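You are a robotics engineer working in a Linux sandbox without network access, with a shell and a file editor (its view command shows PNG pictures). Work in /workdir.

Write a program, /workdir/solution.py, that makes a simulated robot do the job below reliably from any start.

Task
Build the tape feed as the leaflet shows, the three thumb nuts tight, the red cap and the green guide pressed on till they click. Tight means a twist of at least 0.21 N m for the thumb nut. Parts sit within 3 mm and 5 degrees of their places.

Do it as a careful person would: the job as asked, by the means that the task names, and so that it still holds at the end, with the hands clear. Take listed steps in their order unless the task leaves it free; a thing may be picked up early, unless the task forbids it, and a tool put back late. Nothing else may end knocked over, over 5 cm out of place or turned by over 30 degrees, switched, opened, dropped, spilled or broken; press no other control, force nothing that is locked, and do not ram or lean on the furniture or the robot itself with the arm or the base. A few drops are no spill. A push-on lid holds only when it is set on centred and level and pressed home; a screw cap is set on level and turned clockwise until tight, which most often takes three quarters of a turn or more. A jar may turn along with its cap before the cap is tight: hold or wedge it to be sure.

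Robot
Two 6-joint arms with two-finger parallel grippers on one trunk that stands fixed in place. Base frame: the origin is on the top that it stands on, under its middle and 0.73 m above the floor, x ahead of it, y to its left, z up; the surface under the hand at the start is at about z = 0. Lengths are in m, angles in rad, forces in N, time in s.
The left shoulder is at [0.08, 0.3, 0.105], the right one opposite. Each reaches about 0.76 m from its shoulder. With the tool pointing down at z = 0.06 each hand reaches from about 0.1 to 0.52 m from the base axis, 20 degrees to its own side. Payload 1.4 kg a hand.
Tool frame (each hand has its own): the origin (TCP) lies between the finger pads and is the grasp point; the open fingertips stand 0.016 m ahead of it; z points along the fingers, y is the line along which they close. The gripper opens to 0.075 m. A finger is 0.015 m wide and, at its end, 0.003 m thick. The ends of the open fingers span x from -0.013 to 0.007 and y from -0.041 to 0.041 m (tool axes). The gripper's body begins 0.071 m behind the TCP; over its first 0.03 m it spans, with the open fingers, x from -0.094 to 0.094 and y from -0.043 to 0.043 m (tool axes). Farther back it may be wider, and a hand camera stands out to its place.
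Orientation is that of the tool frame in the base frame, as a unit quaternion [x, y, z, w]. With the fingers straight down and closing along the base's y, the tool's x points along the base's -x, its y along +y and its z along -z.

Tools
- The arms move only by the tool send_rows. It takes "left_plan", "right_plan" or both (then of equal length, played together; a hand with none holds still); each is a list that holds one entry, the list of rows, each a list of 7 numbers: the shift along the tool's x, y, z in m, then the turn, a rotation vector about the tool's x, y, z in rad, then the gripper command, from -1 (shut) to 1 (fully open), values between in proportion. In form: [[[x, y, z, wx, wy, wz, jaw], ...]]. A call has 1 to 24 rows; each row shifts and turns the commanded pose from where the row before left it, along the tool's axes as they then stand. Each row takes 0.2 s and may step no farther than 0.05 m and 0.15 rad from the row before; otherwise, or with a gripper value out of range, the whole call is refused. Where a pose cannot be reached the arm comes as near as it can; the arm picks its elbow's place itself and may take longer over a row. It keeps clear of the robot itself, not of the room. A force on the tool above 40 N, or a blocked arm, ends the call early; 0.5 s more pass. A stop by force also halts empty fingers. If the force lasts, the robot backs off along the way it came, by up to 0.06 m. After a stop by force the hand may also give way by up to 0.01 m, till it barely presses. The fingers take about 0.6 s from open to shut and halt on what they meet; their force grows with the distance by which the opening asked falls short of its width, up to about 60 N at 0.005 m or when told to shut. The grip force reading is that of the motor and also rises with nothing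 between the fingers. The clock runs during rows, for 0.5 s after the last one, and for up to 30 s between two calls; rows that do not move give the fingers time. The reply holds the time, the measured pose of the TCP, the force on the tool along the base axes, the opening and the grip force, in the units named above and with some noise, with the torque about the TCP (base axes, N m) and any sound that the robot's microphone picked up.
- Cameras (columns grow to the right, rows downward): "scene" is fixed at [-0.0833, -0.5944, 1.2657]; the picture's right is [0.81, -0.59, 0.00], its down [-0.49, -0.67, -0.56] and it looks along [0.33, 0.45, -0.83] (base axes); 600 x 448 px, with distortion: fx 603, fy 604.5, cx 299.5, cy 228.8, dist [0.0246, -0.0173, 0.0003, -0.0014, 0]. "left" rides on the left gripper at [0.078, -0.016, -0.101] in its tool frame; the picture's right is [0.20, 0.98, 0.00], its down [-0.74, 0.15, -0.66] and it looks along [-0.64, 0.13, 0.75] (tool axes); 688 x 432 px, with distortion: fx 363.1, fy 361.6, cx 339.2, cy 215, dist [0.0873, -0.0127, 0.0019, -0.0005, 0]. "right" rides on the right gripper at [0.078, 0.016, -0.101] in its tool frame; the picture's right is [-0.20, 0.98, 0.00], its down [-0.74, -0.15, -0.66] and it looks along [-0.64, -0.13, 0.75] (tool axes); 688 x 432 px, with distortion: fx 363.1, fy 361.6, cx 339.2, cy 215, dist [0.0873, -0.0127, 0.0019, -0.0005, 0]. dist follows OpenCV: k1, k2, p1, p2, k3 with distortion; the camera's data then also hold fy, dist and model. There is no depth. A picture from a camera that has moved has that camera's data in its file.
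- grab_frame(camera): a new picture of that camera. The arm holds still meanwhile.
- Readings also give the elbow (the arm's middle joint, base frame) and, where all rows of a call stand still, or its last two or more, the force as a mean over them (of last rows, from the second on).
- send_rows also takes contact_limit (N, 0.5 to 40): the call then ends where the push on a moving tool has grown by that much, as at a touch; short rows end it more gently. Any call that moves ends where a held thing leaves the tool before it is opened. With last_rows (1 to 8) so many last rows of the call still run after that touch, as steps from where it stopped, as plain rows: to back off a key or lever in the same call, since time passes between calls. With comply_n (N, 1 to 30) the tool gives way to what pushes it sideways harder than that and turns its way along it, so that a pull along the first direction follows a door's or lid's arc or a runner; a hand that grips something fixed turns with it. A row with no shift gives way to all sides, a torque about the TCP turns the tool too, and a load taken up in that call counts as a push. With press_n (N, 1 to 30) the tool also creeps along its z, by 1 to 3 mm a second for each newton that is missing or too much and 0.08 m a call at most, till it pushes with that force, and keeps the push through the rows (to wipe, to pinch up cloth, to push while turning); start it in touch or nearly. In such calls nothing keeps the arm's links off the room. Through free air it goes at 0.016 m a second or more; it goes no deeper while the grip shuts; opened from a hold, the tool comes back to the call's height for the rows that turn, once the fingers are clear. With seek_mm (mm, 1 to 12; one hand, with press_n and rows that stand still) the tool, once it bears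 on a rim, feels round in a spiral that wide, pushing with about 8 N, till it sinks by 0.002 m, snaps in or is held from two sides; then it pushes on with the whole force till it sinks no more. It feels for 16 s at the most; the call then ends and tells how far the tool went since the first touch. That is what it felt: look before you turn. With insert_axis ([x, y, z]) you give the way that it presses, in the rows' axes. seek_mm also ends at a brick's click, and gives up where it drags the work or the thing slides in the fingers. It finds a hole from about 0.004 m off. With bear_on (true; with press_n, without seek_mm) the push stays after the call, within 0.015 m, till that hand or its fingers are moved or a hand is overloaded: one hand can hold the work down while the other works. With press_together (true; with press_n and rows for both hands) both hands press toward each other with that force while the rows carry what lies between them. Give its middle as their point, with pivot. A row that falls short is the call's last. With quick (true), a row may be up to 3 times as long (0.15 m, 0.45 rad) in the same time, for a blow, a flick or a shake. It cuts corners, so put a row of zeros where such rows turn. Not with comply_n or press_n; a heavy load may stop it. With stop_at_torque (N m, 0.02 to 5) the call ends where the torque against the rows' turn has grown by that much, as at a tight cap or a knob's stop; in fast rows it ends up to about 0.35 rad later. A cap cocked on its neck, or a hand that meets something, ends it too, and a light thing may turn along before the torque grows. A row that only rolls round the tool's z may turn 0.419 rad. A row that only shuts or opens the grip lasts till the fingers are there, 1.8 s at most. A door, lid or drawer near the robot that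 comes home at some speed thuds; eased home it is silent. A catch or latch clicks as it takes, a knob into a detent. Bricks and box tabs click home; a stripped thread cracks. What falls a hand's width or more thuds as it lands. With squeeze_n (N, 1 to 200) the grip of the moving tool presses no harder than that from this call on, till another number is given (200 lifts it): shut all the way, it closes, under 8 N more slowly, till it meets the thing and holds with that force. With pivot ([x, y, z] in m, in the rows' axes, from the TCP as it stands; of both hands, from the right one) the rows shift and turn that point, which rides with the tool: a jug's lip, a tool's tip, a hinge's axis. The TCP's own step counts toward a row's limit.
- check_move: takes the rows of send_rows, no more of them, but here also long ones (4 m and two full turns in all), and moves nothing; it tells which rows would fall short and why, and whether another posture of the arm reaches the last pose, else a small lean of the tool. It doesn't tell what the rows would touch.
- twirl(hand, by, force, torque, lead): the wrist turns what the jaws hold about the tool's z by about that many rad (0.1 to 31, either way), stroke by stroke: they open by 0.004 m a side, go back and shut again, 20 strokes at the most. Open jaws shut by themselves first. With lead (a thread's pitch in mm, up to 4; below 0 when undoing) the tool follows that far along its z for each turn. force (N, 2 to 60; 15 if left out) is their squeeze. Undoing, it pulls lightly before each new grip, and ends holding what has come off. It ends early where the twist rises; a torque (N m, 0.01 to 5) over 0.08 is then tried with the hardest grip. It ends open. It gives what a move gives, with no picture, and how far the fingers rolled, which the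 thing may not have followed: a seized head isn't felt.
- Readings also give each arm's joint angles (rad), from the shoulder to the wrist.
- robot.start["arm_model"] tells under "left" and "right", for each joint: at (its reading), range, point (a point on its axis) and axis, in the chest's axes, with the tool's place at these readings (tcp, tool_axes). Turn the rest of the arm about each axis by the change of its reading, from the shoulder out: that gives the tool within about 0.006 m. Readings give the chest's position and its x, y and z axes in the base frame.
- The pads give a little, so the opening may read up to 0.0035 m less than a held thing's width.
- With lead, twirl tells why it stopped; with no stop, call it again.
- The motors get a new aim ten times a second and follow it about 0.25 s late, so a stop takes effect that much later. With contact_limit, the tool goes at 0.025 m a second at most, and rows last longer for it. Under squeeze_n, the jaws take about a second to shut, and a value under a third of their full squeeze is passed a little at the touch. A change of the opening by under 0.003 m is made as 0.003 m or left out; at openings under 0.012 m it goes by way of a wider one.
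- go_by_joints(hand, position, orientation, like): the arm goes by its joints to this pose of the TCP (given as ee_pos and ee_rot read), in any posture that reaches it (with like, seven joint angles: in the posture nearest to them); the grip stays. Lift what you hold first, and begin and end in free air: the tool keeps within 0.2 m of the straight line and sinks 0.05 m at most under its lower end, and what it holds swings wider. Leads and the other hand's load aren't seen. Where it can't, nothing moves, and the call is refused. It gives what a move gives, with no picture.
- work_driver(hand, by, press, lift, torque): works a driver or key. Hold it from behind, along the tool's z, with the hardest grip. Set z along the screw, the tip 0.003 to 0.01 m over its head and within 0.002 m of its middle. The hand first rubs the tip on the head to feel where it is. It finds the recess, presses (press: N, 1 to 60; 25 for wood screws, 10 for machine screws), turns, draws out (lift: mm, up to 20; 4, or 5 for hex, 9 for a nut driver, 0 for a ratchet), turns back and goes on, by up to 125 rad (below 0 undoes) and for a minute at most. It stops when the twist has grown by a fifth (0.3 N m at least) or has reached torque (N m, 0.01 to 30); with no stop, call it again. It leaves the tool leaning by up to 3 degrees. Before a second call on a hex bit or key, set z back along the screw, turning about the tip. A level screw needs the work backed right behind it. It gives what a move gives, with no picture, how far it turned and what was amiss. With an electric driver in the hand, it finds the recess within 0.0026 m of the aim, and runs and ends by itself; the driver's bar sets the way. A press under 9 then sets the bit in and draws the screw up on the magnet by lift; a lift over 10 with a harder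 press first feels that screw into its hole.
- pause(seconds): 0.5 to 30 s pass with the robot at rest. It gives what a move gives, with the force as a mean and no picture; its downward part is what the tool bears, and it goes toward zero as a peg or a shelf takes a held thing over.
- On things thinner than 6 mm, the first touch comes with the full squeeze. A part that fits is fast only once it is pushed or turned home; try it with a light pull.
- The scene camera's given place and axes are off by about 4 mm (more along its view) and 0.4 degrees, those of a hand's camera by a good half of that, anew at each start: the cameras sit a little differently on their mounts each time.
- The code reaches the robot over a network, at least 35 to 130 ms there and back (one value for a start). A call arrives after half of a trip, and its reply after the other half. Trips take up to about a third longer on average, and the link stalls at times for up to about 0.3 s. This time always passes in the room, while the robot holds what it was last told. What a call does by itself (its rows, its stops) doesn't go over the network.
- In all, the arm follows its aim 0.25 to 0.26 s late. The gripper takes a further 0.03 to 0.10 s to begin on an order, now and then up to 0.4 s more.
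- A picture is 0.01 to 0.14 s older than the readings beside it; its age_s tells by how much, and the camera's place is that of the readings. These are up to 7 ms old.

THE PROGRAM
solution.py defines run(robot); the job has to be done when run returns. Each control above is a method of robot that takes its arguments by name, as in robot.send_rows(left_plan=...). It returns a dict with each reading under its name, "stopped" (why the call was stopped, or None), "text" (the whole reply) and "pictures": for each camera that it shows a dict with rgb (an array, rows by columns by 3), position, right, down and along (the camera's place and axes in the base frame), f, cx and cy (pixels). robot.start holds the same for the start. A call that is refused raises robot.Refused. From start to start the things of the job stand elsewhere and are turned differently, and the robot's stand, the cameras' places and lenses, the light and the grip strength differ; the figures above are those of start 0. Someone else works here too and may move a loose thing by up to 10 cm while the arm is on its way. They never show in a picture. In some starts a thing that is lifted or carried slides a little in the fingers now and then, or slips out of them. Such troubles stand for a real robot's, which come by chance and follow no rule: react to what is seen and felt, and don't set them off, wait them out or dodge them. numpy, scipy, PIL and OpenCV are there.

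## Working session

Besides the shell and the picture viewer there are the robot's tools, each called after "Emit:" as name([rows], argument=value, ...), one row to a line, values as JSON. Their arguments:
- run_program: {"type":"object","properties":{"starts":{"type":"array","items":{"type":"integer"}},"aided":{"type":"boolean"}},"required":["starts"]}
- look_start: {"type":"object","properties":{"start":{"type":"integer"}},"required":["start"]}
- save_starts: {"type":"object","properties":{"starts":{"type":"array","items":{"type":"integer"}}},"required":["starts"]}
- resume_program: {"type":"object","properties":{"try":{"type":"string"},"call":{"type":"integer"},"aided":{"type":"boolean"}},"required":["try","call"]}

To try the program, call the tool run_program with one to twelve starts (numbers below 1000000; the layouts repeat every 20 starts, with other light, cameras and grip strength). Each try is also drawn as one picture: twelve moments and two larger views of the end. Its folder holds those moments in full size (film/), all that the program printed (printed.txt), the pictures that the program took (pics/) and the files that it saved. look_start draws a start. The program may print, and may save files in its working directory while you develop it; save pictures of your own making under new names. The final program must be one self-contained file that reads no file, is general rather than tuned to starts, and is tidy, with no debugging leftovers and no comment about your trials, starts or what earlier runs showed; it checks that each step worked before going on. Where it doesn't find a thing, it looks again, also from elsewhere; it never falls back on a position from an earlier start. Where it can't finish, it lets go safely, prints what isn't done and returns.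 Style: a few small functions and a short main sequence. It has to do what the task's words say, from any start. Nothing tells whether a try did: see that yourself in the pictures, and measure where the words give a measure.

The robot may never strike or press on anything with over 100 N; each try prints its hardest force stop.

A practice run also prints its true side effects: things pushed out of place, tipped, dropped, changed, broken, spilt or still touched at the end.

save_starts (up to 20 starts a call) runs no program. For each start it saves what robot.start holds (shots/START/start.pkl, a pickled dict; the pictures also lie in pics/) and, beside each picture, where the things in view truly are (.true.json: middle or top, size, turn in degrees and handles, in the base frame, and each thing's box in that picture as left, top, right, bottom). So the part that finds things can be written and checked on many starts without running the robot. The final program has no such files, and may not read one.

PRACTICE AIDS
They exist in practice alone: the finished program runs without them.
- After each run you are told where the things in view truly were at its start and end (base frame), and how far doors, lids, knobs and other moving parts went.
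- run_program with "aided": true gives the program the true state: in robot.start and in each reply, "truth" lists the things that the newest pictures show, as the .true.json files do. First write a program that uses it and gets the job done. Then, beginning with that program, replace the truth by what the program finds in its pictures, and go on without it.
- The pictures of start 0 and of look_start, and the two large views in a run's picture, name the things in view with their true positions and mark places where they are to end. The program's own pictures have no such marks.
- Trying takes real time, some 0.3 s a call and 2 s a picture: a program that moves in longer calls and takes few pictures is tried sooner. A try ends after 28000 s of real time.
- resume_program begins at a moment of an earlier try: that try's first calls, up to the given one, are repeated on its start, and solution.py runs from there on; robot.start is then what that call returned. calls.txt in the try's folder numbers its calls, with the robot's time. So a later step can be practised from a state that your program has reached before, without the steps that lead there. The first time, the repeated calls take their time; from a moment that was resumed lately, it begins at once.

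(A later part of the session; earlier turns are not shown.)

```bash
cd /workdir; cat dev/src/30_vision.py dev/src/40_arm.py
```

```text
# ---------------------------------------------------------------- pictures


class View:
    """A picture, the pose of its camera, and the solids of the hand that took it."""

    def __init__(self, picture, gain=1):
        axes = np.array([picture[k] for k in ("right", "down", "along")]).T
        self.read = pose(picture["position"], Rotation.from_matrix(axes).as_matrix())
        self.camera = self.read
        self.focal = np.array([picture["f"], picture.get("fy", picture["f"])])
        self.centre = np.array([picture["cx"], picture["cy"]])
        self.dist = np.array(picture.get("dist", np.zeros(5)), float)
        self.rgb = cv2.GaussianBlur(np.float32(picture["rgb"] * gain), (0, 0), 0.6)
        self.size = np.array(self.rgb.shape[1::-1]) * (1, 0.8)       # below that the palm hides all
        self.hand = []

    def project(self, points):
        x, y, z = np.moveaxis(carry(inv(self.camera), points), -1, 0)
        x, y = x / np.maximum(z, 1e-3), y / np.maximum(z, 1e-3)
        k1, k2, p1, p2, k3 = self.dist
        r = np.minimum(x * x + y * y, 3)
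        bulge = 1 + r * (k1 + r * (k2 + r * k3))
        bent = [x * bulge + 2 * p1 * x * y + p2 * (r + 2 * x * x),
                y * bulge + 2 * p2 * x * y + p1 * (r + 2 * y * y)]
        return np.stack(bent, -1) * self.focal + self.centre

    def cast(self, pixels, height):
        """The points at that height which the pixels show."""
        flat = (np.reshape(pixels, (-1, 1, 2)) - self.centre) / self.focal
        flat = cv2.undistortPoints(flat, np.eye(3), self.dist)[:, 0]
        rays = np.c_[flat, np.ones(len(flat))] @ self.camera[:3, :3].T
        return self.camera[:3, 3] + rays * (height - self.camera[2, 3]) / np.minimum(rays[:, 2:], -1e-3)

    def sample(self, pixels):
        return cv2.remap(self.rgb, np.float32(pixels), None, cv2.INTER_LINEAR, borderMode=cv2.BORDER_REPLICATE)

    def grid(self, stride):
        """Evenly spread pixels that the hand does not cover."""
        pixels = np.mgrid[4:self.size[0]:stride, 4:self.size[1]:stride].reshape(2, -1).T
        return pixels[self.sees(self.cast(pixels, 0))]

    def sees(self, points, bodies=()):
        """Which points are in the picture and hidden neither by the hand nor by the bodies."""
        eye = self.camera[:3, 3]
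        pixels = self.project(points)
        seen = ((pixels > 3) & (pixels < self.size - 4)).all(1) & ((points - eye) @ self.camera[:3, 2] > 0.02)
        rays = (points - eye) / norm(points - eye, axis=1)[:, None]
        for margin, group in ((0.7 * MM, self.hand), (-0.2 * MM, bodies)):
            for solid, where in group:
                near = seen & (norm(np.cross(carry(where, solid.middle) - eye, rays), axis=1) < solid.radius + MM)
                if near.any():
                    back = inv(where)
                    seen[near] = ~solid.hides(carry(back, points[near]), carry(back, eye), margin)
        return seen

    def outline(self, bodies, blockers=()):
        """Points on the visible edges of the bodies, the piece of edge that each stands for, and its hue."""
        rows = []
        for solid, where in bodies:
            edges = solid.outline(carry(inv(where), self.camera[:3, 3]))
            rows.append(np.c_[carry(where, edges[:, :3]), edges[:, 3:] @ where[:3, :3].T,
                              np.tile(solid.hue, (len(edges), 1))])
        rows = np.vstack(rows)
        rows = rows[self.sees(rows[:, :3], [*bodies, *blockers])]
        return rows[:, :3], rows[:, 3:6], rows[:, 6:]

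    def edges(self, points, pieces, hues, reach):
        """For each point: the edge's normal, its length, and the offset and contrast of the picture's edge."""
        pixels = self.project(points)
        along = self.project(points + pieces / 2) - self.project(points - pieces / 2)
        length = norm(along, axis=1) + 1e-9
        along /= length[:, None]
        normal = along[:, ::-1] * (1, -1)
        offsets = np.arange(-reach - 1.5, reach + 1.6, 0.5)
        line = pixels[:, None] + offsets[:, None] * normal[:, None]
        colour = sum(self.sample(line + s * along[:, None]) for s in (-1, 0, 1)) / 765
        logs = np.log(colour + 0.012)
        strange = norm(logs[..., ::2] - logs[..., 1:2] - hues[:, None], axis=2) / (0.2 + 0.35 * norm(hues, axis=1)[:, None])
        belongs = np.nan_to_num(np.exp(-np.minimum(strange[:, 6:], strange[:, :-6]) ** 4), nan=1)
        colour = 2 * colour - colour.mean(2, keepdims=True)
        slope = norm(colour[:, 4:] - colour[:, :-4], axis=2)
        before, at, after, offsets = slope[:, :-2], slope[:, 1:-1], slope[:, 2:], offsets[3:-3]
        peaks = belongs * at * (at > before) * (at >= after) * np.exp(-0.5 * (offsets / reach) ** 2)
        best = np.arange(len(points)), peaks.argmax(1)
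        shift = (before - after)[best] / np.minimum((before + after - 2 * at)[best], -1e-9) / 4
        contrast = peaks[best] / (colour.mean((1, 2)) + 0.1)
        bleed = 0.35 * np.tanh((logs[:, 6:] - logs[:, :-6]).mean(2)[best] / 2)       # light spills into the dark side
        return normal, np.minimum(length, 4), offsets[best[1]] + np.clip(shift, -0.3, 0.3) + bleed, contrast


@dataclass
class Match:
    shift: np.ndarray       # twist in the frame of the fit
    spread: np.ndarray      # its covariance
    support: float          # share of the visible outline that lies on an edge
    length: float           # length of the visible outline in pixels


def fit(bodies, frame, spread, view, blockers=(), reach=6):
    """Shifts the bodies, by a twist in frame with that prior covariance, onto the edges in the view."""
    shift, prior = np.zeros(6), np.linalg.inv(spread)
    for reach in (*np.geomspace(reach, 2, 3 + (reach > 10)).round(), 2):
        moved = frame @ step(shift)
        points, pieces, hues = view.outline([(solid, moved @ inv(frame) @ where) for solid, where in bodies], blockers)
        if not len(points):
            return Match(np.zeros(6), spread, 0, 0)
        normal, length, offset, contrast = view.edges(points, pieces, hues, reach)
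        local, pixels = carry(inv(moved), points), view.project(points)
        slopes = np.array([((view.project(carry(moved @ step(d), local)) - pixels) * normal).sum(1) / 1e-5
                           for d in np.eye(6) * 1e-5]).T
        trust = length * np.clip(contrast / 0.3 - 0.15, 0, 1) / 6
        trust *= min(1, 60 / (trust.sum() + 1e-9))
        change = np.zeros(6)
        for scale in np.geomspace(reach, 0.3 * reach, 5):
            weight = trust / (1 + ((offset - slopes @ change) / scale) ** 2) ** 2
            normal = slopes.T @ (slopes * weight[:, None]) + prior
            change = np.linalg.solve(normal, slopes.T @ (weight * offset) - prior @ shift)
        shift = twist(frame, moved @ step(change))
    hits = (np.abs(offset - slopes @ change) < 1) * np.clip(contrast / 0.12 - 0.4, 0, 1)
    return Match(shift, np.linalg.inv(normal), hits @ length / length.sum(), length.sum())


def spread_of(mm, degrees):
    return np.diag(np.r_[np.broadcast_to(mm, 3) * MM, np.broadcast_to(degrees, 3) * DEG] ** 2)


# ---------------------------------------------------------------- the arms

OPEN = 0.075
LAG = np.array([3.5, 8, 7, 4.5, 4.5, 4]) * 1e-3     # by which friction keeps a moving joint behind its aim
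# Standard deviations of what the readings miss: joint zeros, sag, play, the stand, the tool, and a local rest.
UNKNOWN = np.r_[[0.03] * 6, [0.02] * 6, [0.003] * 6, 0.01, 0.01, 0.004, 0.01, 0.01, 0.02,
                [0.0007] * 3, [0.003] * 3, [0.0005] * 3, [0.002] * 3]
FLIP = np.diag([-1.0, 1, -1])


class Setback(Exception):
    """A step did not work; it is planned anew from what is seen."""


class Chain:
    """Kinematics of an arm: a swing, three joints in one plane, the wrist's yaw and its roll."""

    def __init__(self, model, chest):
        at, self.limits, points, axes = (np.delete(model[k], 2, 0) for k in ("at", "range", "point", "axis"))
        wrist = points[5] + axes[5] * ((points[4] - points[5]) @ axes[5])
        flat = [complex(p[2], norm((p - points[0])[:2])) for p in (*points[1:4], wrist)]
        self.foot = points[0] * (1, 1, 0) + chest
        self.shoulder = flat[0]
        self.links = np.diff(flat) * np.exp(-1j * np.cumsum(at[1:4]))
        self.limits += (0.025, -0.025)
        self.limits[2, 0] = 0.3 - np.angle(self.links[1] / self.links[0])
        self.wrist = np.array(model["tool_axes"]) @ (wrist - model["tcp"])

    def forward(self, q):
        flat = self.shoulder + self.links @ np.exp(1j * np.cumsum(q[1:4]))
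        swing = pose(self.foot, (0, 0, -q[0])) @ pose((flat.imag, 0, flat.real), (0, q[1:4].sum() - np.pi, 0))
        hand = pose(turn=(q[4] - np.pi / 2, 0, 0)) @ pose(turn=(0, 0, q[5])) @ pose(-FLIP @ self.wrist, FLIP)
        return swing @ hand

    def joints(self, tool):
        """Joint angles for one pose or many; out of reach, those of the stretched arm."""
        x, y, z = (tool[..., :3, :3] @ self.wrist + tool[..., :3, 3] - self.foot).T
        swing = -np.arctan2(y, x)
        rows = (tool[..., :3, :3] @ FLIP).T
        level = (rows[:, 0] + 1j * rows[:, 1]) * np.exp(1j * swing)
        pitch = np.arctan2(level[2].real, rows[2, 2]) + np.pi
        upper, fore, last = self.links
        span = z + 1j * np.hypot(x, y) - self.shoulder - last * np.exp(1j * pitch)
        bend = (abs(span) ** 2 - abs(upper) ** 2 - abs(fore) ** 2) / (2 * abs(upper * fore))
        elbow = np.arccos(np.clip(bend, -1, 1)) - np.angle(fore / upper)
        lift = np.angle(span / (upper + fore * np.exp(1j * elbow)))
        return np.array([swing, lift, elbow, pitch - lift - elbow, np.arccos(np.clip(level[2].imag, -1, 1)),
                         np.arctan2(level[0].imag, level[1].imag)]).T

    def slack(self, q):
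        return np.minimum(q - self.limits[:, 0], self.limits[:, 1] - q).min(-1)

    def levers(self, q):
        """The torque of the hand's weight about each joint, as a share of the largest."""
        heights = [carry(self.forward(q + d), np.array([-0.02, 0, -0.13]))[2] for d in np.eye(7, 6) * 1e-4]
        return (heights[:6] - heights[6]) / 1e-4 / 0.3


def find_mount(view, told, width):
    """The camera's pose on the hand, from where its view shows the fingers."""
    def fitted(shift):
        view.camera = told @ pose(np.array(shift) * MM)
        match = fit(fingers(width, sections=3), view.camera, spread_of(5, 0.3), view, reach=12)
        return match.support, view.camera @ inv(step(match.shift))

    return max(map(fitted, itertools.product((-4, 0, 4), (-4, 0, 4), (-6, 0, 6))), key=lambda pair: pair[0])[1]


class Arm:
    """An arm with its camera. A Kalman filter learns from every picture where the tool truly is."""

    def __init__(self, robot, side):
        self.robot, self.side = robot, side
        self.chain = Chain(robot.start["arm_model"][side], robot.start["chest position"])
        self.error, self.doubt = np.zeros(len(UNKNOWN)), np.diag(UNKNOWN ** 2)
        self.base, self.jaw, self.bias, self.rows, self.heard = EYE, OPEN, np.zeros(6), [], ""
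        self.kind = self.hold = None        # of the held part, and its pose in the tool's frame
        self.note(robot.start)
        self.command = self.seen_at = self.q
        view = View(robot.start["pictures"][side])
        self.told_mount = inv(self.chain.forward(self.q)) @ view.read
        self.mount = view.camera = find_mount(view, self.told_mount, self.width)
        grey = np.array([carry(where, solid.middle) for solid, where in fingers(self.width, sections=3)[2::3]])
        grey = view.project(grey)[:, None] + np.mgrid[-15:16:3, -15:16:3].reshape(2, -1).T
        self.gain = 45 / np.median(view.sample(grey), axis=(0, 1))

    def note(self, reply):
        turn = Rotation.from_quat(reply[f"{self.side}_ee_rot"]).as_matrix()
        self.q = self.chain.joints(pose(reply[f"{self.side}_ee_pos"], turn))
        self.width, self.twist = reply[f"{self.side}_width"], reply[f"{self.side}_torque"][2]
        self.reply, self.heard = reply, reply.get("heard") or self.heard
        return reply

    @property
    def clicked(self):
        return "snap" in self.heard or "click" in self.heard

    def posture(self):
        """The joint readings, and to which side the motors take up their play."""
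        return self.q, np.clip((self.command - self.q) / 0.005, -1, 1)

    def actual(self, q, play, error):
        q = q + error[:6] + error[6:12] * self.chain.levers(q) + error[12:18] * play
        return self.base @ step(error[18:24]) @ self.chain.forward(q) @ step(error[24:30] + error[30:])

    @property
    def tool(self):
        return self.actual(*self.posture(), self.error)

    def held(self, tool):
        return [Part(self.kind, tool @ self.hold)] if self.kind else []

    def rough_joints(self, tools):
        error = self.error
        tools = inv(self.base @ step(error[18:24])) @ tools @ inv(step(error[24:30] + error[30:]))
        return self.chain.joints(tools) - error[:6]

    def joints(self, tool):
        """The joint readings at which the tool truly has that pose, or comes near it."""
        q = self.rough_joints(tool)
        return np.clip(q - self.error[6:12] * self.chain.levers(q), *self.chain.limits.T)

    def snap(self):
        view = View(self.robot.grab_frame(camera=self.side)["pictures"][self.side], self.gain)
        self.q = self.chain.joints(view.read @ inv(self.told_mount))
        view.arm, view.posture, view.width = self, self.posture(), self.width
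        return self.aim(view)

    def aim(self, view):
        view.tool = self.actual(*view.posture, self.error)
        view.camera, view.hand = view.tool @ self.mount, fingers(view.width, view.tool)
        return view

    def learn(self, view, measure):
        """Corrects the tool's pose in the view; measure turns its covariance into a Match of the world."""
        fade = np.ones(len(UNKNOWN))
        fade[30:] = np.exp(-norm(view.posture[0] - self.seen_at) / 0.4)
        self.error, self.seen_at = self.error * fade, view.posture[0]
        self.doubt = self.doubt * np.outer(fade, fade) + np.diag((1 - fade ** 2) * UNKNOWN ** 2)
        tool = self.aim(view).tool
        slopes = np.array([twist(tool, self.actual(*view.posture, self.error + d))
                           for d in np.eye(len(UNKNOWN)) * 1e-5]).T / 1e-5
        spread = slopes @ self.doubt @ slopes.T
        match = measure(spread)
        gain = self.doubt @ slopes.T @ np.linalg.inv(spread)
        self.error = self.error + gain @ twist(step(match.shift), EYE)
        self.doubt = self.doubt - gain @ (spread - match.spread) @ gain.T
        self.aim(view)
        return match

    def align(self, view, landmarks, blockers=()):
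        def measure(spread):
            reach = np.clip(1000 * np.sqrt(spread.diagonal() @ (16, 16, 16, 0.3, 0.3, 0.3)), 5, 20)
            return fit(landmarks, view.tool, spread, view, blockers, reach)
        return self.learn(view, measure)

    def lead(self, aims, pace=1.0):
        """Lines up the rows that take the command through the joint aims."""
        for aim in aims:
            for n in itertools.count(1):
                way = [self.chain.forward(q) for q in np.linspace(self.command, aim, n + 1)]
                steps = np.array([twist(a, b) for a, b in zip(way, way[1:])])
                if (norm(steps.reshape(-1, 2, 3), axis=2) < np.array([0.04, 0.14]) * pace).all():
                    break
            self.rows += [[*row, 2 * self.jaw / OPEN - 1] for row in steps.round(9).tolist()]
            self.command = aim

    def send(self, **options):
        rows, self.rows = self.rows, []
        for i in range(0, len(rows), 24):
            reply = self.note(self.robot.send_rows(**{f"{self.side}_plan": [rows[i:i + 24]]}, **options))
            if reply["stopped"] or any("out of reach" in key for key in reply):
                self.reset()
                if reply["stopped"] and "torque" not in reply["stopped"]:
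                    raise Setback(reply["stopped"])
                break
        return reply

    def play(self, aims, pace=1.0, **options):
        self.lead([*aims, aims[-1], aims[-1]], pace)
        return self.send(**options)

    def reset(self):
        """Makes the command known again: it drifts while the arm waits, and some calls move it."""
        tool = self.chain.forward(self.q)
        with suppress(self.robot.Refused):
            self.note(self.robot.go_by_joints(hand=self.side, position=tool[:3, 3].tolist(),
                                              orientation=Rotation.from_matrix(tool[:3, :3]).as_quat().tolist(),
                                              like=self.reply[f"{self.side}_joint angles"]))
            self.command, self.bias = self.chain.joints(tool), np.zeros(6)

    def follow(self, tools, pace=1.0, **options):
        """Moves the tool through poses that lie close together, leading each joint by its lag."""
        aims = np.array([self.joints(tool) for tool in tools]) + self.bias
        moves = np.diff(aims, axis=0)
        ahead = np.clip(5 * moves / (np.abs(moves).max(1, keepdims=True) + 1e-9), -1, 1)
        led = aims[1:] + ahead * (LAG - self.error[12:18])
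        self.lead([*led, led[-1], led[-1], aims[-1]], pace)
        return self.send(**options)

    def slide(self, start, goal, pace=0.5):
        way = twist(start, goal)
        n = int(max(norm(way[:3]) / 0.012, norm(way[3:]) / 0.1)) + 1
        self.follow([start @ step(way * i / n) for i in range(n + 1)], pace)

    def rise(self, height):
        self.slide(self.tool, raised(self.tool, height))

    def settle(self, goal, within, tries):
        """Shakes the joints free of their friction until the tool rests at the goal."""
        aim = self.joints(goal)
        for _ in range(tries):
            if norm((goal - self.tool)[:3, 3] * (1, 1, 0.35)) < within:
                break
            self.play([aim + self.bias + 2 * LAG * s for s in (1, -0.85, 0.7, -0.55, 0.4, -0.2, 0)])
            self.bias = self.bias + 0.5 * np.clip(aim - self.q, -1.5 * LAG, 1.5 * LAG)

    def set_jaw(self, width):
        """Lines up the rows in which the fingers open or shut."""
        self.jaw = min(width, OPEN)
        self.lead([self.command] * 2)

    def release(self, width):
        """Lines up the rows in which the hand stops pushing and then opens."""
        self.kind = None
        self.lead([self.q] * 2)
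        self.set_jaw(width)

    def press(self, force):
        self.lead([self.command] * 10)
        self.send(press_n=force, insert_axis=(-self.tool[2, :3]).tolist())
        self.reset()

    def overview(self, swing):
        """Joint angles at which the camera looks down from high up, the arm swung outward by some degrees."""
        s = 1 if self.side == "left" else -1
        return np.array([-s * swing * DEG, 0.12, 1.62, 1.3, np.pi / 2 - 0.5 * s, 1.42 * s])

    def sweep(self):
        """Stops at postures from which the camera sees this arm's half of the table, then parks."""
        for swing in np.arange(92 if self.side == "left" else 50, -35, -21):
            self.play([self.overview(swing)])
            yield
        self.play([self.overview(70)])
```

```bash
cd /workdir; cat dev/src/50_find.py dev/src/55_parts.py dev/src/60_bench.py
```

```text
# ---------------------------------------------------------------- finding the things


def find_fixture(views):
    """The fixture's pose and a rough correction of each arm's tool, from where the views show wood."""
    arms = list(dict.fromkeys(view.arm for view in views))
    pixels = [view.grid(14) for view in views]
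    colours = [view.sample(grid[None])[0] + 1 for view, grid in zip(views, pixels)]
    wood = np.clip(np.log(np.vstack(colours)) @ (4, 0, -4) - 0.4, 0, 1)
    scale = np.r_[0.1, 0.2, 0.2, [0.015] * 3, [0.06] * 3, [0.015] * 3, [0.06] * 3]

    def misfit(x, blur):
        shifts = dict(zip(arms, x[3:].reshape(2, 6)))
        for view in views:
            view.camera = inv(pose((*x[:2], 0), (0, 0, x[2]))) @ view.tool @ step(shifts[view.arm]) @ view.arm.mount
        points = np.vstack([view.cast(grid, 0.013) for view, grid in zip(views, pixels)])
        board, plate = (np.tanh(np.maximum(s.corners.min(0) - points, points - s.corners.max(0))[:, :2].max(1) / blur)
                        for s in (BOARD, PLATE))
        return np.r_[(plate - board) / 2 - wood, x[2:] / scale[2:]]

    starts = [np.r_[x, y, yaw, np.zeros(12)] for x in (0.25, 0.31, 0.37) for y in np.arange(-0.25, 0.3, 0.05)
              for yaw in (-0.2, 0, 0.2)]
    x = min(starts, key=lambda x: norm(misfit(x, 0.03)))
    for blur in (0.025, 0.01, 0.004):
        x = least_squares(misfit, x, x_scale=scale, args=[blur], ftol=1e-3).x
    return pose((*x[:2], 0), (0, 0, x[2])), dict(zip(arms, x[3:].reshape(2, 6)))


def calibrate(views):
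    """Finds the fixture and lets each arm learn its errors from the views."""
    fixture, guesses = find_fixture(views)
    for view in views:
        view.arm.base = inv(fixture)
        view.arm.aim(view)
    views = sorted(views, key=lambda view: -len(view.outline(placed([PLATE]))[0]))
    for arm, guess in guesses.items():
        own = [view for view in views if view.arm is arm]
        arm.learn(own[0], lambda spread: Match(twist(step(guess), EYE), spread_of(5, 1), 1, 0))
        for doubt in (arm.doubt, arm.doubt):
            arm.doubt = doubt
            for view in own:
                arm.align(view, placed(FIXTURE), placed([LEAFLET]))
    return fixture


GROUND = Terrain(placed([BOARD, PLATE, *STAND[:3]]))


class Sight:
    """The paint at every few pixels of a view, where neither the hand nor the given bodies are in the way."""

    def __init__(self, view, bodies, stride=3):
        self.view, self.stride = view, stride
        self.pixels = np.mgrid[4:view.size[1] - 4:stride, 4:view.size[0] - 4:stride][::-1].transpose(1, 2, 0)
        self.points = view.cast(self.pixels, -5 * MM).reshape(*self.pixels.shape[:2], 3)
        self.open = (np.abs(self.points[..., :2] - (0.05, 0)) < (0.28, 0.6)).all(2)
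        self.open[self.open] = view.sees(self.points[self.open], bodies)
        logs = np.log(view.sample(self.pixels) + 3)
        table = np.array([*PAINTS.values(), *SHADED.values()])
        width = 0.07 + 0.12 * norm(table[:, :2], axis=1)
        misfit = (norm(logs[..., None, ::2] - logs[..., None, 1:2] - table[:, :2], axis=3) / width) ** 2
        hue = misfit[..., :len(PAINTS)].argmin(2)
        level = logs.mean(2) - np.median(np.r_[(logs.mean(2) - table[hue, 2])[self.open & (hue < 2)], 5.14])
        misfit += ((np.clip(level, -1.1, 0.3)[..., None] - table[:, 2]) / 0.25) ** 2 + 4 * np.log(width)
        on_plate = (np.abs(view.cast(self.pixels, 0.016)[:, :2]) < PLATE.corners.max(0)[:2] + 4 * MM).all(1).reshape(hue.shape)
        misfit[~on_plate, 2] += 9
        misfit[on_plate, -1] += 2
        self.paint = np.array([*PAINTS, *SHADED])[misfit.argmin(2)]

    def covered(self, part, points, margin=0):
        eye = self.view.camera[:3, 3]
        back = inv(part.bodies[0][1])
        points, eye = carry(back, points), carry(back, eye)
        return np.any([solid.hides(points, eye, margin) for solid in part.kind.solids], axis=0)

    def around(self, part, scale=1.3):
        """Index of some hundred samples round the part."""
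        size = scale * part.kind.radius * self.view.focal[0] / max(norm(part.place - self.view.camera[:3, 3]), 0.05)
        middle, size = (self.view.project(part.place)[::-1] - 4) / self.stride, 1.25 * size / self.stride
        return tuple(slice(max(int(m - size), 0), max(int(m + size) + 2, 0), int(size / 14) + 1) for m in middle)

    def compare(self, part):
        """How well the part's silhouette and paint agree, and the shift from one to the other."""
        window = self.around(part)
        free = self.open[window]
        points, paint = self.points[window][free], self.paint[window][free]
        shape = self.covered(part, points) if len(points) else free[free]
        near = norm(np.cross(part.place - self.view.camera[:3, 3], unit(points - self.view.camera[:3, 3])), axis=1)
        eye, ends = (carry(inv(part.pose), p) for p in (self.view.camera[:3, 3], points))
        face = eye + (ends - eye) * ((np.sign(eye[2]) * part.kind.height / 2 - eye[2]) / (ends - eye)[:, 2:])
        solid = norm(face[:, :2], axis=1) >= part.kind.solids[0].bore
        shape, blob = shape & solid, np.isin(paint, part.kind.paints) & (near < 1.25 * part.kind.radius) & solid
        if not shape.any() or not blob.any():
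            return 0, np.zeros(3)
        shift = (points[blob].mean(0) - points[shape].mean(0)) * (1 - part.place[2] / self.view.camera[2, 3])
        return (shape & blob).sum() / (shape | blob).sum(), shift

    def strike(self, part):
        """Leaves the part's silhouette out from now on."""
        window = tuple(slice(s.start, s.stop) for s in self.around(part))
        free = self.open[window]
        if free.any():
            free[free.copy()] = ~self.covered(part, self.points[window][free], 1.2 * MM)


def rest(part):
    """Lowers or lifts the part onto the ground."""
    skin = part.kind.skin @ part.pose[:3, :3].T
    part.pose = raised(part.pose, (GROUND.height(part.place + 0.8 * skin) - part.place[2] - skin[:, 2]).max())
    return part


def downhill(place, radius):
    """Direction of the step in the ground near a place, or None."""
    offsets = np.array(circle(radius, 0))
    heights = GROUND.height(place + offsets)
    return unit((heights.mean() - heights) @ offsets) if np.ptp(heights) > MM else None


def roller_kind(view, part, blockers):
    """Tells the rubber roller from the others by the colour of its waist, where that shows."""
    waist = carry(part.pose, np.vstack([circle(12.5, z) for z in (-6, 0, 6)]) * MM)
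    waist = waist[view.sees(waist, part.bodies + blockers)]
    if len(waist) < 22:
        return part.kind
    red, green, _ = np.median(view.sample(view.project(waist)[None])[0], axis=0)
    return RUBBER if red > 1.28 * green else ROLLER


def refine(sight, part, blockers):
    """The part fitted to the edges in the sight, how well its paint agrees, and how well its edges."""
    level = min(norm(part.pose[2, :3] - turn[2, :3]) for turn in part.kind.rests) < 0.03
    spread = spread_of((3, 3, 0.7), (0.5, 0.5, 10)) if level else spread_of((3, 3, 2), 8)
    frame = pose(part.place)
    match = fit(part.bodies, frame, spread, sight.view, blockers, 5)
    part = Part(part.kind, frame @ step(match.shift) @ inv(frame) @ part.pose)
    shown = sight.view.sees(carry(part.pose, part.kind.skin[::5]), blockers).mean()
    overlap = sight.compare(part)[0]
    part.score = overlap * (0.3 + 0.7 * match.support) * (0.35 + 0.65 * shown) + 0.04 * level
    if part.kind in (ROLLER, RUBBER) and part.score > 0.5:
        part.kind = roller_kind(sight.view, part, blockers)
    return part, overlap, match.support


def guesses(sight, kind, pixel):
    """Poses of a kind near a pixel, rated by their silhouettes."""
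    def slid(part, steps):
        for _ in range(steps):
            part.score, shift = sight.compare(rest(part))
            part.pose = pose(shift) @ part.pose
        return part

    place = sight.view.cast(pixel, 0.01 + kind.height / 2)[0]
    first = slid(Part(kind, pose(place) @ kind.rests[0]), 4)
    if first.score < (0.12 if len(kind.rests) > 7 else 0.3):
        return []
    down = downhill(first.place, kind.radius)
    tips = [EYE] if down is None else [pose(turn=np.cross((0, 0, 1), down) * angle)
                                      for angle in np.arange(0, 1, 0.25) * min(1, 0.02 / kind.radius) ** 1.2]
    turns = [tip @ turn for tip in tips for turn in (kind.rests if tip is tips[0] or kind is GUIDE else kind.rests[:1])]
    return [slid(Part(kind, pose(first.place) @ turn), 3) for turn in turns]


def detect(sight, kinds, blockers):
    """The parts of these kinds that the sight shows."""
    found = []
    for paint in dict.fromkeys(kind.paints[0] for kind in kinds):
        tried = np.zeros(sight.open.shape, np.uint8)
        for _ in range(12):
            mask = cv2.morphologyEx(np.uint8(sight.paint == paint), cv2.MORPH_CLOSE, np.ones((3, 3))) * sight.open
            depth = cv2.distanceTransform(mask, cv2.DIST_L2, 3) * (tried == 0)
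            seed = np.unravel_index(depth.argmax(), depth.shape)
            if depth[seed] < 1.9:
                break
            cv2.circle(tried, tuple(map(int, seed[::-1])), int(2 * depth[seed] + 2), 1, -1)
            rated = [part for kind in kinds if kind.paints[0] == paint for part in guesses(sight, kind, sight.pixels[seed])]
            rated = sorted((part for part in rated if part.score > 0.4), key=lambda part: -part.score)[:6]
            best = max((refine(sight, part, blockers)[0] for part in rated), key=lambda part: part.score, default=None)
            if best and best.score > 0.5:
                found.append(best)
                sight.strike(best)
    return found


# ---------------------------------------------------------------- what is where

TIPS = np.vstack([solid.skin(3 * MM) for solid in FINGERS[1][:2]])
SHANKS = np.vstack([solid.skin(6 * MM) for solid in FINGERS[1][2:]])
BODY = np.vstack([solid.skin(12 * MM) for solid in PALM])
MOTOR = WRIST.skin(12 * MM)


def headroom(arm, terrain, tool, opening, wide=0, q=None):
    """How far a hand may sink before it comes too close to the terrain or to the foot of its arm."""
    def both(points):
        points = points + (0, opening / 2, 0)
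        return np.vstack([points, points * (1, -1, 1)])

    q = arm.joints(tool) if q is None else q
    body = carry(arm.chain.forward(q), BODY) - arm.chain.foot
    over_foot = body[norm(body[:, :2], axis=1) < 0.07, 2] - 0.075
    motor = pose((-0.044, 0, 0), (0, 0, q[5])) @ pose((0.044, 0, 0))
    groups = ((both(TIPS), 2, 1.5), (both(SHANKS), 4, 2), (BODY, 9, 5), (carry(motor, MOTOR), 9, 5))
    return min(over_foot.min(initial=1), *(terrain.headroom(carry(tool, points), margin + wide) - gap * MM
                                           for points, margin, gap in groups))


def bodies_of(parts):
    return [body for part in parts for body in part.bodies]


def gap(one, two):
    return norm(one.place - two.place) - one.kind.radius - two.kind.radius


def same_place(one, two):
    """Whether two sightings cannot be of different parts."""
    return any(solid.distance(carry(inv(where), a.place[None]))[0] < 0.45 * min(a.kind.height, a.kind.width * MM)
               for a, b in ((one, two), (two, one)) for solid, where in b.bodies)


class Bench:
    """The arms, the parts that lie about, and those that are built in."""

    def __init__(self, robot):
        self.arms = [Arm(robot, "left"), Arm(robot, "right")]
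        self.loose, self.built, self.last_seen, self.vain_searches = [], [], np.zeros(3), []
        for arm in self.arms:
            arm.jaw = 0
            arm.reset()
            arm.play([arm.overview(30), arm.overview(70)])
        views = [arm.snap() for arm in self.arms for _ in arm.sweep()]
        self.fixed = placed([LEAFLET]) + placed(FEET, inv(calibrate(views)))
        self.ground = Terrain(placed(FIXTURE + STAND) + self.fixed)
        self.working = self.arms[-1]
        for view in views:
            self.review(view.arm.aim(view))

    def terrain(self, without=None):
        return Terrain(bodies_of(part for part in self.loose + self.built if part is not without), self.ground)

    def around(self, part):
        """What is in the way of a hand that grasps the part; the fingers pass a small one on both sides."""
        return self.terrain(part if part.kind.radius < 0.04 else None)

    def lacks(self, kind):
        return sum(part.kind is kind for part in self.loose + self.built) < kind.count

    def look(self, arm, held=()):
        """Takes a picture, from which the arm learns where it is and the bench where the parts are."""
        view = arm.snap()
        arm.align(view, placed(FIXTURE) + bodies_of(self.built), self.fixed + bodies_of([*self.loose, *held]))
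        return view

    def review(self, view):
        """Brings the list of loose parts up to date with a view."""
        kept = [part for part in self.loose if part.mounted]
        known = self.fixed + placed(FIXTURE[2:]) + bodies_of(self.built + kept)
        sight = Sight(view, known)
        for part in sorted((part for part in self.loose if not part.mounted), key=lambda part: -part.kind.radius):
            others = known + bodies_of(other for other in self.loose if other is not part)
            if view.sees(carry(part.pose, part.kind.skin[::5]), others).mean() > 0.4:
                fresh, overlap, support = refine(sight, part, others)
                if overlap < 0.35:
                    continue
                part.score *= 0.9
                if overlap * support < 0.7:
                    kept += [part, fresh]
                    continue
                part.pose, part.kind, part.score = fresh.pose, fresh.kind, max(part.score, fresh.score)
            kept.append(part)
            if part.score > 0.7:
                sight.strike(part)
        wanted = [kind for kind in KINDS if sum(part.kind is kind for part in self.built) < kind.count]
        self.loose = []
        for part in sorted(kept + detect(sight, wanted, known), key=lambda part: -part.score - part.mounted):
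            twin = next((other for other in self.loose if same_place(part, other)), None)
            if twin and {twin.kind, part.kind} == {ROLLER, RUBBER}:
                twin.kind = roller_kind(view, replace(twin, kind=RUBBER), known)
            elif not twin and (part.kind in wanted or part.kind is RUBBER):
                self.loose.append(part)
```

```bash
cd /workdir; cat dev/src/70_plan.py dev/src/90_main.py; cat dev/trace.py dev/dbg.py; cat tmp/tail_full.py
```

```text
# ---------------------------------------------------------------- planning

ROOMY, TIGHT, LET_GO = 16 * MM, 10 * MM, 7 * MM         # by how much the jaws are wider than the part


@dataclass(eq=False)
class Seat:
    """Where a part is to be put. From that far above, its pin or socket guides it."""
    kind: Kind
    pose: np.ndarray
    depth: float = 0

    def offset(self, part):
        """How far a part is beside the seat and above it, and by what angle it leans."""
        off = part.place - self.pose[:3, 3]
        return norm(off[:2]), off[2], min(lean(part.pose @ like) for like in part.kind.alike[[0, -1]])

    def covers(self, part):
        return part.kind is self.kind and self.offset(part)[0] < 0.015

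    def bears(self, part):
        aside, above, leans = self.offset(part)
        return aside < 2.5 * MM and above < self.depth and leans < 12 * DEG

    def holds(self, part):
        aside, above, leans = self.offset(part)
        return aside < 2 * MM and abs(above) < 2.5 * MM and leans < 4 * DEG


@dataclass
class Stance:
    cost: float
    grasp: np.ndarray       # the tool's pose in the part's frame
    lift: float             # by how much the hand has to stay higher than that
    opening: float


@dataclass
class Move:
    cost: float
    arm: Arm
    part: Part
    pick: Stance
    seat: Seat
    put: Stance


def cheapest(moves):
    return min(filter(None, moves), key=lambda move: move.cost, default=None)


def stance(arm, terrain, thing, grasp, rise, lift_cost, most_lift, openings):
    """The easiest of the like ways to hold a part or a seat's part by that grasp, or None."""
    grasps = thing.kind.alike @ grasp
    tools = thing.pose @ grasps
    q = arm.rough_joints(tools)
    slack = np.minimum(arm.chain.slack(q), arm.chain.slack(arm.rough_joints(raised(tools, rise))) + 0.05)
    leans = np.arccos(np.clip(-tools[:, 2, 2], -1, 1))
    costs = np.clip(1 - slack / 0.3, 0, 1) ** 2 + leans ** 2 + 3 * np.abs(tools[:, 2, 1]) + 0.1 * np.abs(q - arm.q).max(1)
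    costs[(slack < 0.06) | (leans > 64 * DEG)] = np.inf
    best = None
    for i in np.argsort(costs):
        if costs[i] >= (best.cost if best else np.inf):
            break
        aim = arm.joints(tools[i])
        for more, wide, extra in openings:
            opening = thing.kind.width * MM + more
            lift = max(0, -headroom(arm, terrain, tools[i], opening, wide, aim))
            cost = costs[i] + extra + lift * lift_cost
            if lift <= most_lift and cost < (best.cost if best else np.inf):
                best = Stance(cost, grasps[i], lift, opening)
            if not lift:
                break
    return best


def pick_stance(arm, terrain, part, grasp):
    return stance(arm, terrain, part, grasp, 0.03, 150, 3.5 * MM, [(ROOMY, 2, 0), (ROOMY, 0, 0.4), (TIGHT, 0, 1)])


def put_stance(arm, terrain, seat, grasp):
    most = max(seat.depth - 12 * MM, 0 if seat.kind is NUT else 3 * MM)
    return stance(arm, terrain, seat, grasp, seat.depth + 0.012, 40, most, [(LET_GO, 1, 0), (LET_GO, 0, 0.3)])


def spare_seats(terrain, part, near, *other_turns):
    """Free, level places to set the part down, in each attitude; the best come first."""
    spots = np.mgrid[-170:171:20, -440:441:20, 0:1].reshape(3, -1).T * MM
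    rings = spots[:, None] + np.vstack([circle(r, 0, sides=24) for r in np.arange(0, part.kind.radius + 0.06, 0.008)])
    heights, radii = terrain.height(rings, 4), norm(rings[0] - spots[0], axis=1)
    uneven = (np.abs(heights - heights[:, :1]) > MM) & (radii < part.kind.radius + 8 * MM)
    free = np.where(heights > heights[:, :1] + 0.012, radii, 1).min(1) - part.kind.radius
    merit = np.minimum(free, 0.05) - 0.3 * norm(spots[:, :2] - near[:2], axis=1)
    chosen = []
    for i in np.argsort(-merit):
        if len(chosen) < 10 and heights[i, 0] < 0.012 and not uneven[i].any() and all(norm(spots[i] - s) > 0.05 for s in chosen):
            chosen.append(spots[i])
    turns = [turn for turn in part.kind.rests if turn[2, 2] > -0.1]
    groups = [turn for turn in turns if turn[2, 2] > 0.9], [turn for turn in turns if turn[2, 2] <= 0.9], other_turns
    return [Seat(part.kind, rest(Part(part.kind, pose(spot) @ turn)).pose) for group in groups for spot in chosen for turn in group]


def plan(bench, part, seat, due=True):
    """The move that takes the part to its seat, if it is due, or else to a spare one from where it can go on."""
    around, empty, grasps = bench.around(part), bench.terrain(part), part.kind.grasps
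    keys = [(arm, side, n) for arm in bench.arms for side, n in grasps]
    picks = {key: pick_stance(key[0], around, part, grasps[key[1:]]) for key in keys}
    puts = {key: put_stance(key[0], empty, seat, grasps[key[1:]]) for key in keys
            if abs(key[2]) < (1 if part.kind is NUT else 9)}
    if not any(picks.values()) or due and not any(puts.values()):
        return None

    def easiest(goal, options):
        return cheapest(Move(pick.cost + put.cost + 0.017 * n * n, arm, part, pick, goal, put)
                        for (arm, _, n), pick, put in options if pick and put)

    def set_down(spare, arm, side, n):
        """A part that is let go with a small lean rights itself."""
        for off in (0, -1, 1, -2, 2):
            if put := (side, n + off) in grasps and put_stance(arm, empty, spare, grasps[side, n + off]):
                return replace(put, cost=put.cost + 0.5 * abs(off), lift=max(put.lift, 0.13 * part.kind.radius * abs(off)))

    if part.mounted and seat.bears(part):
        return easiest(seat, ((key, pick, pick) for key, pick in picks.items() if abs(key[2]) < 3))
    best = easiest(seat, ((key, picks[key], put) for key, put in puts.items() if due))
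    between = np.mean([carry(arm.base, arm.chain.foot + (0.2, 0, 0)) for arm in bench.arms], axis=0)
    for spare in spare_seats(bench.terrain(), part, between) if not best or best.cost > 4 else ():
        onward = easiest(seat, ((key, pick_stance(key[0], empty, spare, grasps[key[1:]]), put)
                                for key, put in puts.items() if put))
        ahead = 2.5 + (onward.cost if onward else 20 + 3 * lean(spare.pose))
        if not best or ahead < best.cost:
            first = easiest(spare, ((key, pick, set_down(spare, *key)) for key, pick in picks.items() if pick))
            if first and (not best or first.cost + ahead < best.cost):
                best = replace(first, cost=first.cost + ahead)
    return best


# ---------------------------------------------------------------- the job


def on(pin, kind, foot):
    x, y, top = PINS[pin]
    return Seat(kind, pose(np.array([x, y, foot]) * MM) @ inv(kind.foot), (top - foot) * MM)


ROLLER_PINS, PILLARS = ("far pin", "middle pin", "near pin"), ("far pillar", "near pillar")
LEAFLET_STEPS = [
    [*(on(pin, SPACER, DECK) for pin in ROLLER_PINS), on("spindle", RING, DECK)],
    [on("spindle", PLATTER, DECK + 10)],
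    [on("spindle", REEL, DECK + 13)],
    [on("spindle", COVER, DECK + 20)],
    [on("middle pin", RUBBER, DECK + 10)],
    [on("far pin", ROLLER, DECK + 10), on("near pin", ROLLER, DECK + 10)],
    [on(pin, SLEEVE, DECK) for pin in PILLARS],
    [Seat(BRIDGE, pose((0, -0.048, (DECK + 42) * MM)), (PINS["far pillar"][2] - DECK - 38) * MM)],
    [on("spindle", NUT, DECK + 49), *(on(pin, NUT, DECK + 46) for pin in PILLARS)],
    [Seat(GUIDE, pose((0, -0.152, (DECK + 19.5) * MM)), 10 * MM), on("middle pin", CAP, DECK + 46)],
]


def parts_for(bench, seat):
    parts = [part for part in bench.loose if part.kind is seat.kind]
    return [part for part in parts if part.mounted and seat.covers(part)] or [part for part in parts if not part.mounted]


def next_move(bench, seat, tilt):
    """The easiest move towards a seat; failing that, after a closer look, one that clears a neighbour away."""
    search(bench, seat.kind, tilt)
    for doubtful in [None, *parts_for(bench, seat)]:
        if doubtful:
            bench.review(peer(bench, doubtful.place, tilt))
        if move := cheapest(plan(bench, part, seat) for part in parts_for(bench, seat)):
            return move
    pairs = itertools.product([*parts_for(bench, seat), Part(seat.kind, seat.pose)], bench.loose)
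    for part, other in sorted(pairs, key=lambda pair: gap(*pair)):
        later = next(later for seats in LEAFLET_STEPS for later in seats if later.kind is other.kind)
        if other is not part and not other.mounted and gap(part, other) < 0.08 and (move := plan(bench, other, later, False)):
            return move
    raise Setback(f"there is no way to the {seat.kind.name}")


def empty_seats(bench, seats):
    return [seat for seat in seats if not any(map(seat.covers, bench.built))]


def fill(bench, seats):
    """Fills the seats of one step of the leaflet; tells whether that worked."""
    for tilt in [20, 0, 35] * (3 + 2 * len(seats)):
        if not (seats := empty_seats(bench, seats)):
            break
        try:
            free_hand(bench)
            move = next_move(bench, seats[0], tilt)
            take_hold(bench, move)
            if move.seat is seats[0]:
                install(bench, move)
            else:
                move.arm.rise(0.03)
                set_aside(bench, move.arm, move.seat, move.put)
        except Setback as setback:
            print(f"Trying anew: {setback}.")
            seats.append(seats.pop(0))
    return not empty_seats(bench, seats)


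def run(robot):
    bench = Bench(robot)
    done = all(fill(bench, seats) for seats in LEAFLET_STEPS)
    for tidy_up in (free_hand, free_hand, lambda bench: park(bench, bench.working)):
        with suppress(Setback):
            tidy_up(bench)
    left = [seat.kind.name for seats in LEAFLET_STEPS for seat in empty_seats(bench, seats)]
    print("The tape feed is built." if done else f"Not built in: {', '.join(left)}.")

# ---- tracing (development only)
import io
class _P(pickle.Pickler):
    def persistent_id(s,o):
        if isinstance(o,Kind): return ('k',o.name)
        if isinstance(o,Rec): return ('r',)
        if isinstance(o,Terrain): return ('t',)
        if o is LEAFLET: return ('l',)
class _U(pickle.Unpickler):
    def find_class(s,m,n): return globals()[n] if n in('Bench','Arm','Chain','Part','Solid','Match','Seat') else super().find_class(m,n)
    def persistent_load(s,p): return {k.name:k for k in KINDS+[RUBBER]}[p[1]] if p[0]=='k' else REC if p[0]=='r' else LEAFLET if p[0]=='l' else None
def _plain(b): return dict(arms=[{**a.__dict__,'chain':a.chain.__dict__,'reply':None} for a in b.arms],working=b.arms.index(b.working),feet=b.fixed[-1][1],loose=[(p.kind,p.pose,p.score,p.mounted) for p in b.loose],built=[(p.kind,p.pose) for p in b.built])
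def _unplain(d):
    b=Bench.__new__(Bench); b.arms=[]
    for x in d['arms']:
        a=Arm.__new__(Arm); a.__dict__.update(x); a.chain=Chain.__new__(Chain); a.chain.__dict__.update(x['chain']); b.arms.append(a)
    b.last_seen=np.zeros(3); b.vain_searches=[]; b.working=b.arms[d['working']]; b.loose=[Part(*x) for x in d['loose']]; b.built=[Part(*x) for x in d['built']]
    b.fixed=placed([LEAFLET])+placed(FEET,d['feet']); b.ground=Terrain(placed(FIXTURE+STAND)+b.fixed); return b
def dumps(o): f=io.BytesIO(); _P(f).dump(o); return f.getvalue()
def loads(b): return _U(io.BytesIO(b)).load()
W0=time.time(); STATES={}; VIEWS=[]; LOG=[]; N0=0
def say(*a): LOG.append(' '.join(map(str,a)))
def mm(v): return np.round(np.array(v)*1000,1)
def wrap(owner,name,before=None,after=None):
    f=globals()[name] if owner is None else getattr(owner,name)
    def g(*a,**k):
        if before: before(*a,**k)
        r=f(*a,**k)
        if after: after(r,*a,**k)
        return r
    globals().__setitem__(name,g) if owner is None else setattr(owner,name,g)
def _desc(m):
    def st(P,s):
        T=P@s.grasp; h=np.arctan2(-T[1,0],-T[0,0]); return 'at %s yaw %.0f lean %.0f lift %.1f op %.0f sl %.2f'%(mm(P[:2,3]).round(),h/DEG,np.arccos(-T[2,2])/DEG,s.lift*1000,s.opening*1000,m.arm.chain.slack(m.arm.rough_joints(T)))
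    return '%s cost %.1f %s %s | %s %s'%(m.part.kind.name,m.cost,m.arm.side,st(m.part.pose,m.pick),st(m.seat.pose,m.put),'' if m.seat.depth else 'SPARE')
WALL=2400
class TimeUp(Exception): pass
def _fetch(b,m):
    BENCH[0]=b
    STATES[REC.n]=dumps(_plain(b)); say('#%d t%.0f wall%.0f'%(REC.n,m.arm.reply['t'],time.time()-W0),_desc(m),'MOUNTED' if m.part.mounted else ''); m.was=m.part.pose
def _closed(r,b,arm,part,pick): say('  close: moved',mm(r[0].place-part.place),'score %.2f lift %.1f op %.0f'%(r[0].score,r[1].lift*1000,r[1].opening*1000),truth_off(r[0]))
wrap(None,'close_in',None,_closed)
wrap(None,'take_hold',_fetch,lambda r,b,m: say('  #%d gripped: w %.1f'%(REC.n,m.arm.width*1000),'hold-nominal',mm(twist(inv(m.pick.grasp),m.arm.hold)[:3])))
def _late(*a,**k):
    if time.time()-W0>WALL: raise TimeUp()
wrap(None,'travel',_late)
TRUE={'spacer':'brass spacer','platter':'reel platter','reel':'small tape reel','cover':'reel cover','sleeve':'pillar sleeve','bridge':'roller bridge','red cap':'oil cap','green guide':'tape guide'}
BENCH=[None]
def truth_off(part):
    """estimate minus truth (mm), true tilt"""
    T=next((r.get('truth') for n,k,r in REC.log[::-1] if n=='grab_frame'),None)
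    if not T or BENCH[0] is None: return ''
    f0=np.r_[np.round((inv(BENCH[0].arms[0].base)[:2,3]-(.035,.045))/.05)*.05+(.035,.045),0]
    c=[t for t in T if t['name']==TRUE.get(part.kind.name,part.kind.name)]
    if not c: return 'true?'
    t=min(c,key=lambda t:norm(t['centre']-f0-part.place)); return 'est-true %s tilt %.0f/%d'%(mm(part.place-t['centre']+f0),lean(part.pose)/DEG,t['tilt'])
def _look(v,b,arm,held=()):
    VIEWS.append(dumps(dict(n=REC.n,side=arm.side,tool=v.tool,camera=v.camera,read=v.read,width=v.width,posture=v.posture,gain=arm.gain,loose=[(p.kind,p.pose) for p in b.loose],built=[(p.kind,p.pose) for p in b.built],held=[(p.kind,p.pose) for p in held])))
wrap(Bench,'look',None,_look)
wrap(Arm,'align',None,lambda m,arm,v,*a: REC.n>31 and say('  #%d align'%REC.n,mm(m.shift),'sup %.2f len %.0f'%(m.support,m.length)))
def _hand(r,b,arm):
    h,sup=r; d=loads(VIEWS.pop()); p=Part(arm.kind,d['tool']@h); VIEWS.append(dumps({**d,'held':[(arm.kind,p.pose)]}))
    D=inv(PAD)@h@inv(arm.hold)@PAD; w=twist(EYE,D); say('     in hand',mm(w[:3]),np.round(w[3:]/DEG,1),'sup %.2f'%sup,truth_off(p))
wrap(None,'spot_in_hand',None,_hand)
wrap(Arm,'settle',lambda arm,*a:setattr(arm,'n0',REC.n),lambda r,arm,g,*a: say('     settle x%d'%(REC.n-arm.n0),mm((arm.tool-g)[:3,3]),'bias',mm(arm.bias)))
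wrap(None,'lower',None,lambda r,arm,g,hi,lo: say('  #%d lower to %.1f'%(REC.n,lo*1000),mm((arm.tool-raised(g,lo))[:3,3]),'F',arm.reply[arm.side+'_wrist_force'],'w %.1f'%(arm.width*1000)))
wrap(None,'enter',lambda arm,*a:setattr(arm,'n1',REC.n),lambda r,arm,s,g,*a: say('  #%d SPIRAL'%REC.n,r,mm((arm.tool-raised(g,s.depth))[:3,3])) if REC.n>arm.n1+1 else None)
wrap(None,'start_thread',None,lambda r,*a: say('  #%d thread'%REC.n,r))
wrap(None,'tighten',None,lambda r,arm,s: say('  #%d tight'%REC.n,r,arm.twist))
wrap(None,'peer',lambda b,p,t: say('  #%d PEER'%REC.n,mm(p),t))
wrap(None,'find_on_seat',None,lambda p,b,v,s: say('  #%d seat'%REC.n,*(('NONE',) if not p else (mm(p.place-s.pose[:3,3]),'lean %.1f sup %.2f'%(lean(p.pose)/DEG,p.score),truth_off(p)))))
wrap(Arm,'press',lambda arm,*a,**k:setattr(arm,'t0',arm.tool),lambda r,arm,*a,**k: say('  #%d press'%REC.n,a,k,r,mm((arm.tool-arm.t0)[:3,3]),'F',arm.reply[arm.side+'_wrist_force']))
_print=print
def print(*a,**k):
    say(*a)
    if not str(a[0]).startswith('   #'): _print(*a,**k)
_run=run
def run(robot):
    global REC; REC=robot=Rec(robot); t0=time.process_time()
    try:
        if RESUME:
            st=pickle.load(open(RESUME[0]+'/states.pkl','rb')); REC.n=RESUME[1]; b=_unplain(loads(st[RESUME[1]]))
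            r=robot._r.pause(seconds=0.5) if 'left_ee_pos' not in robot.start else robot.start
            REC.n+=r is not robot.start
            for a in b.arms: a.note(r)
            resumed(b)
        else: _run(robot)
    except TimeUp: print('WALL LIMIT')
    finally:
        robot.save(); pickle.dump(STATES,open('states.pkl','wb')); pickle.dump(VIEWS,open('views.pkl','wb')); say('cpu %.0f wall %.0f'%(time.process_time()-t0,time.time()-W0)); open('log.txt','w').write('\n'.join(LOG)+'\n')
def resumed(b):
    global Bench
    B=Bench; Bench=lambda r:b
    try: _run(REC)
    finally: Bench=B
RESUME=None

# ================= development only
import pickle, time, os, sys
np.set_printoptions(precision=1,suppress=True,linewidth=200)
class Rec:
    def __init__(s,robot): s._r=robot; s.start=robot.start; s.Refused=robot.Refused; s.log=[]; s.n=0; s.verbose=True
    def __getattr__(s,name):
        def call(**kw):
            s.n+=1
            try: r=getattr(s._r,name)(**kw)
            except s.Refused as e: s.log.append((name,kw,str(e))); print('   #%d %s REFUSED %s'%(s.n,name,e)); raise
            s.log.append((name,kw,{k:({c:{a:b for a,b in p.items() if a!='rgb'} for c,p in v.items()} if k=='pictures' else v) for k,v in r.items()}))
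            extra={k:v for k,v in r.items() if v and not k.startswith(('left_','right_','chest','left joints','right joints')) and k not in('t','text','pictures','truth','arm_model')}
            if extra and s.verbose: print('   #%d %s'%(s.n,name),extra)
            return r
        return call
    def save(s): pickle.dump(({k:v for k,v in s.start.items()},s.log),open('rec.pkl','wb'))
REC=None
def overlay(view,bodies,blockers=(),scale=2,im=None,col=(255,0,255),gamma=.8):
    if im is None: im=cv2.resize((255*(np.clip(view.rgb,0,255)/255)**gamma).astype(np.uint8)[...,::-1],None,fx=scale,fy=scale,interpolation=cv2.INTER_CUBIC)
    if bodies:
        pts=view.outline(bodies,blockers)[0]
        for u in view.project(pts): cv2.circle(im,tuple(int(16*((a+.5)*scale-.5)) for a in u),10,col,-1,cv2.LINE_AA,4)
    return im
def shot(view,bodies,tag=''):
    os.makedirs('dbg',exist_ok=True); cv2.imwrite('dbg/%03d_%s.jpg'%(REC.n,tag.replace(' ','_')),overlay(view,bodies)[:720])
WALL=2100
```

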